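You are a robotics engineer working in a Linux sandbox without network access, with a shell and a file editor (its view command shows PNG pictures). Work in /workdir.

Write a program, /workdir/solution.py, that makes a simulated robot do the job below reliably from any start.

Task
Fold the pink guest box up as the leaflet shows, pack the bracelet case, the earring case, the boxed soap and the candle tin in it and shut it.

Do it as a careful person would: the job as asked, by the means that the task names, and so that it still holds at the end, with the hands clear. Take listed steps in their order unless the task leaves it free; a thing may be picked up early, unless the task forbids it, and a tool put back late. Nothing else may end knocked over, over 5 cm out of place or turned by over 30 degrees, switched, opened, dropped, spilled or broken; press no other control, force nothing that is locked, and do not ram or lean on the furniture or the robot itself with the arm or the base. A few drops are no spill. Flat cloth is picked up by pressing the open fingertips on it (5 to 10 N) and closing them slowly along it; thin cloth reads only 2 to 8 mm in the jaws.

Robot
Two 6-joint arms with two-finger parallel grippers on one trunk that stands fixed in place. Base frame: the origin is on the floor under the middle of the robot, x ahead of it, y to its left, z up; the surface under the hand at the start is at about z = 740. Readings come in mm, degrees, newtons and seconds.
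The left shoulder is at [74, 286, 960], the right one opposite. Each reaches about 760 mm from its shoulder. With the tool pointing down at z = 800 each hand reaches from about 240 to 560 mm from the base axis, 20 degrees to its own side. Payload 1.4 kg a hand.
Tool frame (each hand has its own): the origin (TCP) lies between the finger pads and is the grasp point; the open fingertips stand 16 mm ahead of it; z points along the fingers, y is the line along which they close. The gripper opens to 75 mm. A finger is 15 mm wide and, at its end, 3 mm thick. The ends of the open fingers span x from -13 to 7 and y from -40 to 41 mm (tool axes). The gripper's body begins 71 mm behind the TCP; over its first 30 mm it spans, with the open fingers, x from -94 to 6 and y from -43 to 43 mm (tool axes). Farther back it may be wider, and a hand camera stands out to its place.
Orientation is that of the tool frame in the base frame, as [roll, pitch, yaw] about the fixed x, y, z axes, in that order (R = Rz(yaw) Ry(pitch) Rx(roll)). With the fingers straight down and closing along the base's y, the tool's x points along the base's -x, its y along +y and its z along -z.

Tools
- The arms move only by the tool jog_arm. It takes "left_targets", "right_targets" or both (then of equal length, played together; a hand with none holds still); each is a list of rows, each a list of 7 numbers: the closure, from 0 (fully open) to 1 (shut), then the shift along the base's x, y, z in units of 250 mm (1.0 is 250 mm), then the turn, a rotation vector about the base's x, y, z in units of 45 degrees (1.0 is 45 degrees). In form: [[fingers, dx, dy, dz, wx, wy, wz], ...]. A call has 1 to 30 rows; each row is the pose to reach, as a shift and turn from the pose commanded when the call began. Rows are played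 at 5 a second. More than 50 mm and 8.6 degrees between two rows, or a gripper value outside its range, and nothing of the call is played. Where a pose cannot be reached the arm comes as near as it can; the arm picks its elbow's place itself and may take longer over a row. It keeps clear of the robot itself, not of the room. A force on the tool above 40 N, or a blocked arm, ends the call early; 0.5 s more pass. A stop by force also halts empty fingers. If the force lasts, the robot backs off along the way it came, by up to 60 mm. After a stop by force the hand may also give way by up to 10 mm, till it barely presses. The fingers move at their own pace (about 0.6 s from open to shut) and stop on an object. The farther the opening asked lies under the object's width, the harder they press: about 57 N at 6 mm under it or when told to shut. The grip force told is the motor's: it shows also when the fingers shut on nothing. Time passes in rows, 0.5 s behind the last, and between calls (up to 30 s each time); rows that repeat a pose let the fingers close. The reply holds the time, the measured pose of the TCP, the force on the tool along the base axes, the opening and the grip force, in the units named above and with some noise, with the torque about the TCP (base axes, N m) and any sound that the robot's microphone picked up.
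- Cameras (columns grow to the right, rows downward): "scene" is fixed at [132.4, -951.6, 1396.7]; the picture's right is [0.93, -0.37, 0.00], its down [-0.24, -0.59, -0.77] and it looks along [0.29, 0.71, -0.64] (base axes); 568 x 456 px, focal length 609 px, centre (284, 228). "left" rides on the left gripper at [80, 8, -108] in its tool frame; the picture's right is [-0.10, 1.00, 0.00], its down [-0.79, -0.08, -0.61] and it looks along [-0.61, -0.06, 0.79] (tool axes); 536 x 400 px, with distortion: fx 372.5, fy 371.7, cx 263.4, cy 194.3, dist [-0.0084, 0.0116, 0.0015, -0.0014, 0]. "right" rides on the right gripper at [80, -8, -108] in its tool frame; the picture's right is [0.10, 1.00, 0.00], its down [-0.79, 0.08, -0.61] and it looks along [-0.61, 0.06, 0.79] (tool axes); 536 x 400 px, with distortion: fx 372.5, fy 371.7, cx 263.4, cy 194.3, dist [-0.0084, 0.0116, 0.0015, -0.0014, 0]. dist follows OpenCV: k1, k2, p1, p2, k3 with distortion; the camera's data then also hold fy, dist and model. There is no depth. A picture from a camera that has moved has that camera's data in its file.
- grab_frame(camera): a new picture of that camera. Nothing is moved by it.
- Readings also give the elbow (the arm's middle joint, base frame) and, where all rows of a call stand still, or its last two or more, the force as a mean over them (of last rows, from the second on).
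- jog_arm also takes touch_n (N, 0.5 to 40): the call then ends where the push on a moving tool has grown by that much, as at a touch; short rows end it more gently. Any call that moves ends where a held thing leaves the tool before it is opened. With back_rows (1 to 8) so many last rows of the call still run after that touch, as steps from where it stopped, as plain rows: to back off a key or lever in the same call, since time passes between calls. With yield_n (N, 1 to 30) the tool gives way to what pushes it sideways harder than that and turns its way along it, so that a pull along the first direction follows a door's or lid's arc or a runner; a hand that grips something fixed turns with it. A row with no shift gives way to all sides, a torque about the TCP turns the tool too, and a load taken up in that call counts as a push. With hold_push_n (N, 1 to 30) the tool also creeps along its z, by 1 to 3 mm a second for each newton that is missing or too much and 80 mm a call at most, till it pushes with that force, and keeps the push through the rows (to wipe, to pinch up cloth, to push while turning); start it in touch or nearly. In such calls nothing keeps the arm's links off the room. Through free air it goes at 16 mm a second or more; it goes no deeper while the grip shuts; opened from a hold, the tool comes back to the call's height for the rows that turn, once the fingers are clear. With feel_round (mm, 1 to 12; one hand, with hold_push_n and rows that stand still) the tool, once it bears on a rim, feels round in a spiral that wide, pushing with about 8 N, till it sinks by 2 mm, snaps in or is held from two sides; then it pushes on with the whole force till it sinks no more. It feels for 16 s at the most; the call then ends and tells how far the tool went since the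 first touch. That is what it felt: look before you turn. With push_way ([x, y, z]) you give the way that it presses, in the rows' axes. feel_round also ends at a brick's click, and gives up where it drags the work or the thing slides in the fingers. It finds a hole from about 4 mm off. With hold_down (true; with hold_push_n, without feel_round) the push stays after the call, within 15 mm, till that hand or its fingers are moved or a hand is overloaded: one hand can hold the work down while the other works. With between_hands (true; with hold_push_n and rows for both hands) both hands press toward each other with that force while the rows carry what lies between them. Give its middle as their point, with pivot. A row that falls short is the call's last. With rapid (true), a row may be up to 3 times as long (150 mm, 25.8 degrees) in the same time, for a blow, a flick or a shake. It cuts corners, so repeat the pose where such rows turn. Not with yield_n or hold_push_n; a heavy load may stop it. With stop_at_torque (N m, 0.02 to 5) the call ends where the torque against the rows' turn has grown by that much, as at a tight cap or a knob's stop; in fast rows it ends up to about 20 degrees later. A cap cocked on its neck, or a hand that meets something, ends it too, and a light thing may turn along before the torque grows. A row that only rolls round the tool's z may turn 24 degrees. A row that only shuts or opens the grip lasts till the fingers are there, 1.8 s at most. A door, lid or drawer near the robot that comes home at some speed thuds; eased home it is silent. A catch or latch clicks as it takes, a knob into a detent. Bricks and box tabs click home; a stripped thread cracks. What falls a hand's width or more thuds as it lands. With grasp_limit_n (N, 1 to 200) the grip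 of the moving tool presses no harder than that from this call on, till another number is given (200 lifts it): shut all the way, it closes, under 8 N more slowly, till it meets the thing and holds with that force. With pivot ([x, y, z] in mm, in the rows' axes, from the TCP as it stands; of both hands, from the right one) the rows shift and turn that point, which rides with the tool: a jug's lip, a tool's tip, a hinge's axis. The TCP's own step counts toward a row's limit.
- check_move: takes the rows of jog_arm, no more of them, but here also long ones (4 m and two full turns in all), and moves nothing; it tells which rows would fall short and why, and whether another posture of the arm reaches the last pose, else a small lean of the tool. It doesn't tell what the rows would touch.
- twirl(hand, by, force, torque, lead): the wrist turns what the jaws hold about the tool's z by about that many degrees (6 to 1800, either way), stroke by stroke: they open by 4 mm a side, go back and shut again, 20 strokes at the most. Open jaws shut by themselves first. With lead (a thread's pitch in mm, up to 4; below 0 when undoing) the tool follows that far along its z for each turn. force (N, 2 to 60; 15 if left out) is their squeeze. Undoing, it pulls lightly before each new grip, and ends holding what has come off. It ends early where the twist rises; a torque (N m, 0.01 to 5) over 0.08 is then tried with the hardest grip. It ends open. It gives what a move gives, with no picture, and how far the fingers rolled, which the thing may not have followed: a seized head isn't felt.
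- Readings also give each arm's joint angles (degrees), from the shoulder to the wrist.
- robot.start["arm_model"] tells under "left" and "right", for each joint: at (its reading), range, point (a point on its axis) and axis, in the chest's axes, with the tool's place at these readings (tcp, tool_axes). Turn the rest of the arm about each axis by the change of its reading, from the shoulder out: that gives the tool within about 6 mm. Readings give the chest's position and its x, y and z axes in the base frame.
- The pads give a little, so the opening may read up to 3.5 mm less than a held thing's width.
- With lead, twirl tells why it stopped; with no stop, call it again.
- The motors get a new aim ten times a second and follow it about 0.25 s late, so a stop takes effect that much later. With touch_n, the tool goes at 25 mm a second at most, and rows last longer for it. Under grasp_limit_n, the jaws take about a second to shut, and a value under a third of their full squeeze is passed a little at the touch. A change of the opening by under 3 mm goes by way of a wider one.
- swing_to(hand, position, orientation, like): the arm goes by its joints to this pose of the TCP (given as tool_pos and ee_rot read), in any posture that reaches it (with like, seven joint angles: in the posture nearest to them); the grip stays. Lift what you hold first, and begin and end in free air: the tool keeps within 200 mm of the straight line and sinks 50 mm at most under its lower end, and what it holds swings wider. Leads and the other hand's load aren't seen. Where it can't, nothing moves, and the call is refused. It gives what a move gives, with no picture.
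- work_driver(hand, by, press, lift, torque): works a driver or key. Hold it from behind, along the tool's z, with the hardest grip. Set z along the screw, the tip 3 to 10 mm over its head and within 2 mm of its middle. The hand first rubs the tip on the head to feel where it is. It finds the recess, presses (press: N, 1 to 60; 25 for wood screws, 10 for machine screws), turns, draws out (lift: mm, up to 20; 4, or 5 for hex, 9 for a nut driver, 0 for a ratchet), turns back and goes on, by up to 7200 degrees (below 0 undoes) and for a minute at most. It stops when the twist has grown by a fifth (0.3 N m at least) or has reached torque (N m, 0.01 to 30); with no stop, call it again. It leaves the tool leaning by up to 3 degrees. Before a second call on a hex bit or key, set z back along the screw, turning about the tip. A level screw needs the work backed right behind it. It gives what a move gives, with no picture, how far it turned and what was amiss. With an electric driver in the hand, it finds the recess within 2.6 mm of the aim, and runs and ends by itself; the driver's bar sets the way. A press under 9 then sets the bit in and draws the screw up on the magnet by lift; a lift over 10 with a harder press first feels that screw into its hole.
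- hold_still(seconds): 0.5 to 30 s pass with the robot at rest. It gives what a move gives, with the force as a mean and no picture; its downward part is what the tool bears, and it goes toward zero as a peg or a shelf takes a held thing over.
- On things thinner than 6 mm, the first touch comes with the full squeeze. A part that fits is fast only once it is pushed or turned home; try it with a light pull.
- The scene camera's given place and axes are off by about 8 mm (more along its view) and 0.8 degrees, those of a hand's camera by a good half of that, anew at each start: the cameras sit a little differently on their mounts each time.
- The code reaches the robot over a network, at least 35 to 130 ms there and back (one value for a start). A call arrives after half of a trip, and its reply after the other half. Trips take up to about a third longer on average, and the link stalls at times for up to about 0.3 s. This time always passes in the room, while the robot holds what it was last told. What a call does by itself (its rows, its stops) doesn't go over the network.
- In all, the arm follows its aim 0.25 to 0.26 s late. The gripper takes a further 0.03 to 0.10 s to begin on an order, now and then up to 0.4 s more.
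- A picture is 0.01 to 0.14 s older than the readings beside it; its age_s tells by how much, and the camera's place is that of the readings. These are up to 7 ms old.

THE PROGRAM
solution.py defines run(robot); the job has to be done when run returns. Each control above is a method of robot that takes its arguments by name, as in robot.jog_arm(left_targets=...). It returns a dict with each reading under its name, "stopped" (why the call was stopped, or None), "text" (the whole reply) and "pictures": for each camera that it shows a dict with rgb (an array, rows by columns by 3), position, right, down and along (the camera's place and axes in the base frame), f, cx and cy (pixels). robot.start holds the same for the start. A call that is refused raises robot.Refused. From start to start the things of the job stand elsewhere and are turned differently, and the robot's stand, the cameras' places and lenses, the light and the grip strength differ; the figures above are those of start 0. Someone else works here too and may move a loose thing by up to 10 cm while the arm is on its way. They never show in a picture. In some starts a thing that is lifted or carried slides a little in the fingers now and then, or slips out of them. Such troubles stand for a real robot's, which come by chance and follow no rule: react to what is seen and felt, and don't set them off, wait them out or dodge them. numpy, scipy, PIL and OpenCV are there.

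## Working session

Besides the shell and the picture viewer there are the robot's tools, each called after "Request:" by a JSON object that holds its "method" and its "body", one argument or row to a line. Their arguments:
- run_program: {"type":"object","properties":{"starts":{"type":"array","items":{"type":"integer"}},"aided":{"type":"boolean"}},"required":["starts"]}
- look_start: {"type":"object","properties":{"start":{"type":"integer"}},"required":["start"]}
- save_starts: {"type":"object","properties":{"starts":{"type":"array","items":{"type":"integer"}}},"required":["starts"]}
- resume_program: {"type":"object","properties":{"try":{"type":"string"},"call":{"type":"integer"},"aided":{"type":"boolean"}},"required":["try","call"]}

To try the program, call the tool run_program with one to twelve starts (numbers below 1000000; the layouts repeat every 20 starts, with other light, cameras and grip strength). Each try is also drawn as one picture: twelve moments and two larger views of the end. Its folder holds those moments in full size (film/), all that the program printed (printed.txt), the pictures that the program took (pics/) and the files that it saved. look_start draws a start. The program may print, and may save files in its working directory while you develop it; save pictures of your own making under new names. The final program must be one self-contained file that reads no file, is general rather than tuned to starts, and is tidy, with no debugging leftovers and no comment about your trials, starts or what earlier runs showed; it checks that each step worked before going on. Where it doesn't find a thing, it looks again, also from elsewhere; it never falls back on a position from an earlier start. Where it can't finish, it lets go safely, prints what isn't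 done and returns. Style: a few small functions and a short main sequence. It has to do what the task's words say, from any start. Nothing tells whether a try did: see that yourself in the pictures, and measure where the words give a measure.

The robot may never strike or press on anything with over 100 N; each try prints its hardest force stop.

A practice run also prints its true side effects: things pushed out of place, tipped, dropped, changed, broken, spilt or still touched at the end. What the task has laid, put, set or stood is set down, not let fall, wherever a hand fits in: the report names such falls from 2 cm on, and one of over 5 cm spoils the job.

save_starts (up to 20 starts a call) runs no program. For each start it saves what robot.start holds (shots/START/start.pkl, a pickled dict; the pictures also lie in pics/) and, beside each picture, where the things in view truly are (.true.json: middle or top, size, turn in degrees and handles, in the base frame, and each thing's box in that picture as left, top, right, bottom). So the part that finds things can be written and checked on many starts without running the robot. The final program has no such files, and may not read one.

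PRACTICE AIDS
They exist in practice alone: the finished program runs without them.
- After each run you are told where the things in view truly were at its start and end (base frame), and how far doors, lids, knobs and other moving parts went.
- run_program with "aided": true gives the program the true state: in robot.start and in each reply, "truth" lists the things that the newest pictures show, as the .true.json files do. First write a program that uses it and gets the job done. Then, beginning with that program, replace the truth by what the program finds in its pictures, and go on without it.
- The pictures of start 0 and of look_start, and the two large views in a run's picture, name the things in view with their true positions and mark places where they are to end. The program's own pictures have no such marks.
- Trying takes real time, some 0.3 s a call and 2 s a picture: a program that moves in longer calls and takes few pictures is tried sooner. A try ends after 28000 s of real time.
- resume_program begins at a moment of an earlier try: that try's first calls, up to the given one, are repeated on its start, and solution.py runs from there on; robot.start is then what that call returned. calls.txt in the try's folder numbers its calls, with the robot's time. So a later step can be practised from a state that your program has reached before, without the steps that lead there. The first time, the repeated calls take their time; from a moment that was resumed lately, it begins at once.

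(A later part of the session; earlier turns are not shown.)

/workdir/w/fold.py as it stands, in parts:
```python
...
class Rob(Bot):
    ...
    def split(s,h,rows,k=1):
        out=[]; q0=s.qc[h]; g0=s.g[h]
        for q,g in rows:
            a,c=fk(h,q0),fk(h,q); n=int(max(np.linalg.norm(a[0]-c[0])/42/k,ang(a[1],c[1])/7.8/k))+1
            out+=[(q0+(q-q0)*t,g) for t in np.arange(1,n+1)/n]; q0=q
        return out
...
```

View /workdir/runs/072_start220/film.png

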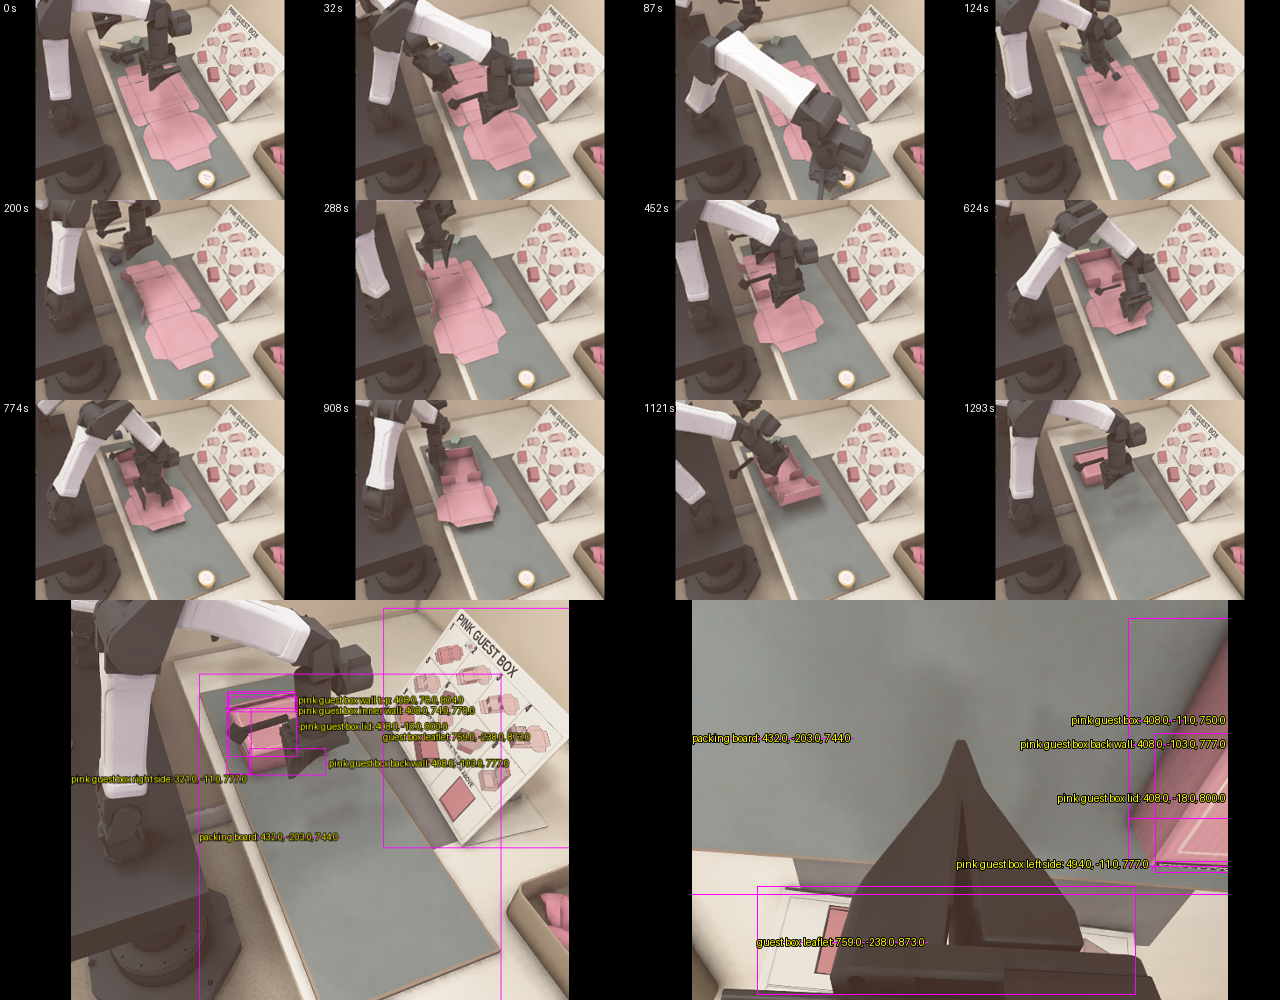

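View /workdir/runs/072_start221/film.png

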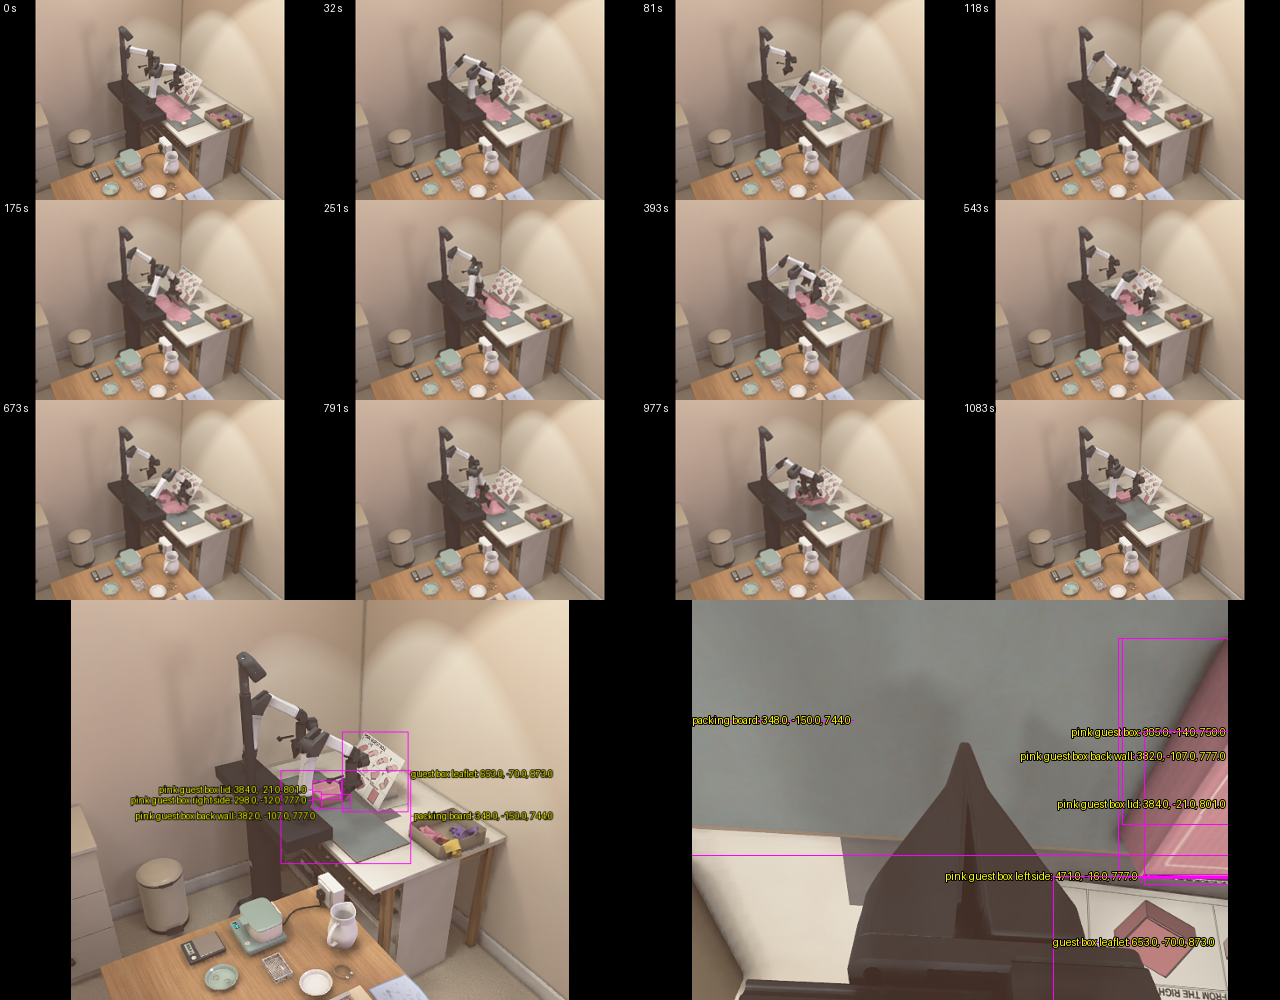

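```bash
cd /workdir; cp solution.py w/sol_072.py; grep -n "def roll_aims" p/e_fold.py; sed -n 262,375p p/e_fold.py; grep -n "def shut" -A28 p/b_arm.py
```

```text
280:def roll_aims(box, x, face):
        clear(robot, np.vstack([box.rims() + (goal.rims() - box.rims()) * k for k in np.linspace(.2, 1, 8)]))
        goal.at = goal.at + shift * 4 / (norm(shift) + 4)
        spots = (-55, 90), (-34, -90), (-20, 90), (-10, -90), (20, 90), (20, -90)  # the fingers keep off the ears
        xs = [np.sign(PANELS[side][1][0]) * 88 for side in sides]
        plans = [(arm, [Aim(state.place(x, y, 18), down(state.yaw + face), 36.) for state in (box, goal)])
                 for arm, (y, face), x in product((robot.right, robot.left), spots, xs)]
        arm, (start, end), _ = robot.choose(plans)
        robot.fly(arm, start)
        robot.shut(arm, 20)
        robot.move(arm, end._replace(width=0.), end._replace(width=0., rows=1), end._replace(rows=2), pace=8)
        box.at, box.yaw = box.at + shift, goal.yaw
        see(robot, arm, *sides)


def lift_inner_wall(robot, least):
    lift(robot, 'inner', least, (robot.left, robot.right), (0,), (42, 37, 33))


def roll_aims(box, x, face):
    """One fingertip rolls the inner wall up and over while the other stands the front wall up; then they squeeze."""
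    out, hinge, first = box.way(0, 1, 0), box.place(x, 91.6, 0), box.bend['ridge'] + box.bend['inner'] - 3
    # bend of the front wall and of the roll, tilt and opening of the hand, force on the inner and on the front wall
    if box.bend['front'] < 25:
        first = np.clip(first, 12, 24)
        stages = [(0, first, 0, 0, .6, 0), (6, 36, 3, 0, 1, 0), (14, 48, 12, 0, 1.3, 0), (24, 58, 25, 0, 1.7, 0),
                  (35, 66, 38, 25, 2.5, 0), (50, 66, 44, 58, 2, 0), (68, 60, 44, 57, 1.2, 1.2), (81, 58, 44, 56, 1, 2),
                  (82, 80, 30, 54, 2, 1)]
    else:
        stages = [(box.bend['front'], first - 12, 44, 64, 0, 0), (box.bend['front'], first, 44, 60, 1, 0),
                  (68, first, 44, 54, 1, 1.2), (82, max(first, 84), 33, 50, 1, 2.5)]
    stages, aims = np.array(stages + [(83, 105, 8, 52, 4, 1), (85, 132, 0, 42, 5, 3), (88, 160, 0, 24, 5, 5)]), []
    for k in np.arange(0, len(stages) - .9, 1 / 3):
        wall, roll, tilt, width, inner, front = (np.interp(k, range(len(stages)), column) for column in stages.T)
        R, finger = down(box.yaw + face, tilt, box.yaw - 90), -width / 2 - np.interp(wall + roll, [15, 162, 217], [4, 2, 0])
        ridge = hinge + 53 * (out * cos(wall) + Z * sin(wall)) + 6.7 * (out * cos(wall + roll / 2) + Z * sin(wall + roll / 2))
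        aim = push_aim(ridge, out, 52, wall + roll, R, finger, 10, inner, width)
        aims.append(aim._replace(force=aim.force * (.6 if wall < 35 else 1) + front * (Z * cos(wall) - out * sin(wall))))
    start = aims[0]._replace(force=NONE)
    return [start._replace(p=start.p + out * 8 * (start.width == 0)), start, aims[0]._replace(rows=2)] + aims


def lock_front(robot, arm, x):
    """Squeezes the double wall at its foot and drags the tabs down into their slots."""
    def aim(y, z, width, push, rows):
        return Aim(robot.box.place(x, y, z), arm.aim.R, width, -push * Z, rows=rows)

    if robot.now(arm).p[2] > arm.aim.p[2] + 23:
        raise Failed('the inner wall did not roll in')
    down_to_foot = [aim(79, 5, 28, 3, 5), aim(79, 0, 28, 10, 5)]
    for squeeze, rise in ((8, 20), (10, 15), (10, 11), (12, 15)):
        robot.move(arm, *down_to_foot * (squeeze == 8), aim(78, 4, 33, 5, 1), aim(78, rise + 2, 33, 0, 5))
        robot.shut(arm, 200, aim(88, rise, 0, 0, 4))
        tell(robot, 'shut', arm)
        robot.shut(arm, squeeze, aim(88, rise, 0, 0, 5), aim(88, 2, 0, 20, 12))
        tell(robot, 'down', arm)
        robot.shut(arm, squeeze, aim(88, 4, 0, 0, 4))
        if robot.clicks >= 2:
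            return


def roll_front(robot):
    box, arm, robot.clicks = robot.box, robot.left, 0
    if box.bend['front'] < 25:
        box.bend.update(front=0., ridge=0.)
        see(robot, arm, 'inner')
        lift_inner_wall(robot, 12)
    plans = [(arm, roll_aims(box, x, face)) for x, face in product((-15, 10), (0, 180))]
    _, aims, hold = robot.choose(plans, robot.things(False), holds_at(box, [(-15, 55), (-15, 40), (-15, 70)]))
    robot.park(robot.right)
    robot.fly(arm, aims[0])
    press(robot, robot.right, hold)
    box.bend.update(HALF_ROLLED)
    robot.in_work = ['front', 'inner']
    try:
        robot.move(arm, *aims[1:])
        tell(robot, 'rolled', arm)
        lock_front(robot, arm, (aims[-1].p - box.at) @ box.way(1, 0, 0))
    finally:
        robot.move(arm, arm.aim._replace(width=OPEN, force=NONE, rows=4))
    if not robot.clicks:
        raise Failed('the tabs did not click home')


def fold_front(robot):
    """Rolls the front wall over the ears, locks it and presses its top down."""
    box, arm = robot.box, robot.left
    if box.bend['front']:
        see(robot, arm, 'front', 'inner')
    if box.bend['front'] < 76:
        roll_front(robot)
    box.bend.update(front=90., ridge=90., inner=90.)
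    ridge = Aim(box.place(0, 86, 54), down(box.yaw - 90), 0.)
    robot.park(robot.right)
    press(robot, arm, ridge._replace(force=-25 * Z))
    robot.move(arm, ridge._replace(rows=4))
    see(robot, arm, 'front')
    if box.bend['front'] < 76:
        box.bend.update(HALF_ROLLED)
        raise Failed('the front wall did not lock')
    box.bend['front'] = 90.


def stand_aims(box, lean, ahead):
    """One finger slides under the flap, the jaws pinch it, and the hand swings lid and back wall upright."""
    def aim(back, lid, flap, width=0., pull=0.):
        R = down(box.yaw, min(lean, 90 - back - lid - flap), box.yaw + 90) @ turn(-Y * ahead)
        edge = box.point('flap', -5, -364, -CARD / 2, back=back, lid=lid, flap=flap)
        tip = edge + R[:, 2] * min(24, (edge[2] + 1) / -R[2, 2])
        return Aim(tip + R[:, 1] * width / 2, R, width, box.way(0, -cos(back), sin(back)) * pull)

    back, lid, flap = box.state(('back', 'lid', 'flap'))[3:]
    under, bent = aim(back, lid, flap, 20.), max(90 - lean - back - lid, flap)
    return ([under._replace(p=under.p - box.way(0, 31, -3)), under, aim(back, lid, bent, 20.)]
            + [aim(a, np.interp(a, (back, 94), (lid, 0)), max(bent + back - a, 8), pull=min(5, (a - back) / 4))
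257:    def shut(self, arm, force, *aims):
258-        """Shuts the jaws with a limited force, moving through the aims or else at rest."""
259-        rows = self.trace(arm, arm.aim, aims or [arm.aim._replace(rows=3)])
260-        arm.aim = (aims[-1] if aims else arm.aim)._replace(width=0., rows=0)
261-        self.play(arm, [(q, 0.) for q, _ in rows], grasp_limit_n=force)
262-        for _ in range(5):
263-            if self.reading[arm.name + '_finger_force'] < .6 * min(force, 40):
264-                note('   closing', round(self.width(arm)), self.reading[arm.name + '_finger_force'])
265-                self.wait(.5)
266-
267-    def swing(self, arm, aim):
268-        """Goes to an aim in free air by an absolute command, so that the commanded pose is known exactly."""
269-        q = arm.solve(aim)[1]
270-        p, R = arm.pose(q)
271-        try:
272-            self.heed(self.link.swing_to(hand=arm.name, position=p.tolist(), like=np.insert(q, 2, 0).tolist(),
273-                                         orientation=Rotation.from_matrix(R).as_euler('xyz', degrees=True).tolist()))
274-        except self.link.Refused:
275-            raise HeldUp(f'the {arm.name} arm could not swing') from None
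276-        arm.q, arm.aim = q, aim._replace(width=arm.aim.width, rows=0)
277-
278-    def home_in(self, arm):
279-        """Shifts the command until the hand stands at its aim; gives the shift."""
280-        aim, shift = arm.aim, NONE
281-        for _ in range(3):
282-            miss = (aim.p - self.now(arm).p) * (1, 1, 0)
283-            if norm(miss) < 1.2:
284-                break
285-            shift = shift + miss
```

```bash
cd /workdir; cat > /tmp/ti.py <<'E'
import glob,re,collections
out=[]
for f in sorted(glob.glob('runs/0[4-7]*_start*/log.txt')):
    st={}; seq=[]
    for l in open(f,errors='ignore'):
        for k,v in re.findall(r'\b([A-Za-z]+)=(-?\d+)',l): st[k]=int(v)
        m=re.match(r'\d+ (rolled|shut|down) ',l)
        if m and st.get('F',0)>70 and st.get('B',0)<10 and (m[1]=='rolled' or seq) and len(seq)<7:
            if seq and seq[-1][0]=='d' and int(seq[-1][1:].split('/')[0])>78: continue
            seq.append(f"{m[1][0]}{st.get('T')}/{st.get('I')}")
    if seq: out.append((int(seq[0][1:].split('/')[0]),f[5:17],' '.join(seq)))
out.sort()
print(len(out))
for o in out[:32]: print(o[1],o[2])
print(collections.Counter(o[0]//10*10 for o in out))
E
python3 /tmp/ti.py; sed -n 1,80p runs/071_start190/solution.py | cut -c1-170
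```

```text
94
071_start190 r23/130 s55/124 d60/120 s57/123 d60/119 s57/123 d60/119
060_start163 r26/89 r35/79 r36/84 r36/83 r44/105 s56/123 d60/120
065_start187 r32/97 r29/103 s0/126 r11/94 r16/85 r26/105 s5/130
070_start182 r32/118 s6/115 d15/108 s6/115 d10/112 s6/116 d10/112
060_start166 r34/116 s56/123 d60/119 s56/123 d60/119 s56/123 d60/119
046_start105 r64/77 s68/112 d68/112 s72/108 d72/108 s74/106 d74/106
046_start108 r64/82 r31/56 s31/56 d39/56 s34/56 d38/56 s34/56
071_start182 r88/18 r81/31 r78/36
052_start108 r90/64 s72/108 d79/102
059_start147 r90/55 s77/90 d79/90
060_start162 r96/65 s71/110 d84/97
045_start0/l r97/40 s69/112 d81/100
045_start17/ r97/50 s72/108 d82/99
046_start102 r97/47 s71/109 d80/100
053_start126 r97/52 s73/107 d73/107 s76/104 d83/97
053_start127 r97/39 s70/110 d70/110 s70/110 d84/97
053_start133 r97/37 s69/111 d84/97
053_start137 r97/56 s71/110 d81/99
058_start141 r97/39 s69/111 d82/98
058_start142 r97/50 r49/74 r41/83 s68/112 d90/90
058_start143 r97/45 s69/111 d83/98
058_start144 r97/44 r49/71 s63/117 d80/100
058_start147 r97/46 r56/63 s74/96 d74/96 s47/126 d55/106 s35/130
058_start148 r97/39 s70/110 d70/110 s70/110 d84/96
058_start153 r97/48 s69/111 d83/98
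058_start154 r97/51 r93/58 s70/110 d82/99
058_start155 r97/48 s70/110 d82/98
058_start159 r97/46 s69/111 d83/97
060_start161 r97/45 s71/109 d83/98
060_start164 r97/47 s70/110 d82/98
060_start165 r97/40 s71/110 d82/99
060_start167 r97/39 s69/111 d84/97
Counter({90: 86, 30: 3, 20: 2, 60: 2, 80: 1})
import sys; sys.path.insert(0,'/workdir/w')
import dev, numpy as np
class Late(BaseException): pass
take=dev.Spy.take; END=[900]
def guarded(s,o):
    if o.get('t',0)>END[0]: raise Late
    return take(s,o)
dev.Spy.take=guarded
fa=dev.flick_aims; SH=[0]
def shifted(box,name,*a):
    aims=fa(box,name,*a)
    return [x._replace(p=x.p+box.way(0,SH[0],0)) for x in aims] if name=='inner' else aims
dev.flick_aims=shifted
mv=dev.Robot.move
def move(self,arm,*aims,**kw):
    if sys._getframe(1).f_code.co_name=='roll_front' and len(aims)>15:
        END[0]=min(END[0],self.reading['t']+150)
    return mv(self,arm,*aims,**kw)
dev.Robot.move=move
def run(link):
    SH[0]=(2,3.5,5)[int(abs(link.start['left_tool_pos'][0])*10)%3]; dev.note('SHIFT',SH[0])
    dev.STEPS[:]=[s for s in dev.STEPS if "back ears" not in s[0]]
    try: dev.go(dev.begin(link),0,5)
    except Late: dev.note('LATE')
```

```bash
cd /workdir; cmp solution.py runs/072_start229/solution.py && echo "identical to tested file"; python3 -m py_compile solution.py && echo compiles; grep -nE "^(import|from) " solution.py; sed -n 1,14p solution.py | cut -c1-160; grep -nE "\b(tell|note)\(" solution.py | head -3; grep -n "#" solution.py | sed 's/.*#/#/' | cut -c1-140 | head -70
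```

```text
identical to tested file
compiles
6:import re
7:from collections import namedtuple
8:from contextlib import suppress
9:from functools import cached_property
10:from itertools import count, product
12:import cv2
13:import numpy as np
14:from scipy import ndimage
15:from scipy.spatial.transform import Rotation
"""Folds the pink guest box, packs it and shuts it.

Places are in mm, angles in degrees.  The world frame is that of the flat blank as first
seen: origin on top of the middle of its floor, y toward the front wall, x away from the robot.
"""
import re
from collections import namedtuple
from contextlib import suppress
from functools import cached_property
from itertools import count, product

import cv2
import numpy as np
from scipy import ndimage
# ---------------------------------------------------------------- geometry
# ---------------------------------------------------------------- the blank
# its middle and axes in the hand that holds it
# orientations of the hand in which it could not be picked up
# it looks the same when turned by this
# ---------------------------------------------------------------- the arms
# N m per degree
# how far a joint trails its reading
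# about how high the blank lies
# Errors of an arm's readings: base shift and turn, joint offsets, camera shift and turn, sag per N m.
# Balls that cover an arm: link, centre, radius, and 1 for a pair on the fingers, 2 for a fixed pair.
# beyond the right end of the board
# beyond its left end
# What a hand is to do: the place midway between its fingertips, its orientation and opening, the force
# that it exerts and where along the closing line, and in how many rows it gets there (0: by the distance).
# the creases that a mishap would leave in doubt
# ---------------------------------------------------------------- pictures
# ---------------------------------------------------------------- seeing the box
# ---------------------------------------------------------------- seeing the items
# of its label and of its two rims
# ---------------------------------------------------------------- moving the items
# ---------------------------------------------------------------- folding
# share of its bend that a crease keeps
# how the front wall stands if it is rolled but not locked
# so that the gripper's body stays between the sides
# a bent elbow is softer
# the fingers keep off the ears
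# bend of the front wall and of the roll, tilt and opening of the hand, force on the inner and on the front wall
# an ear may stand in the way of the wall
# ---------------------------------------------------------------- the job
# Areas (x from, to, y from, to) for the middle of the box, within which the arms reach it well.
# the last two: a picture with nothing to fit
```

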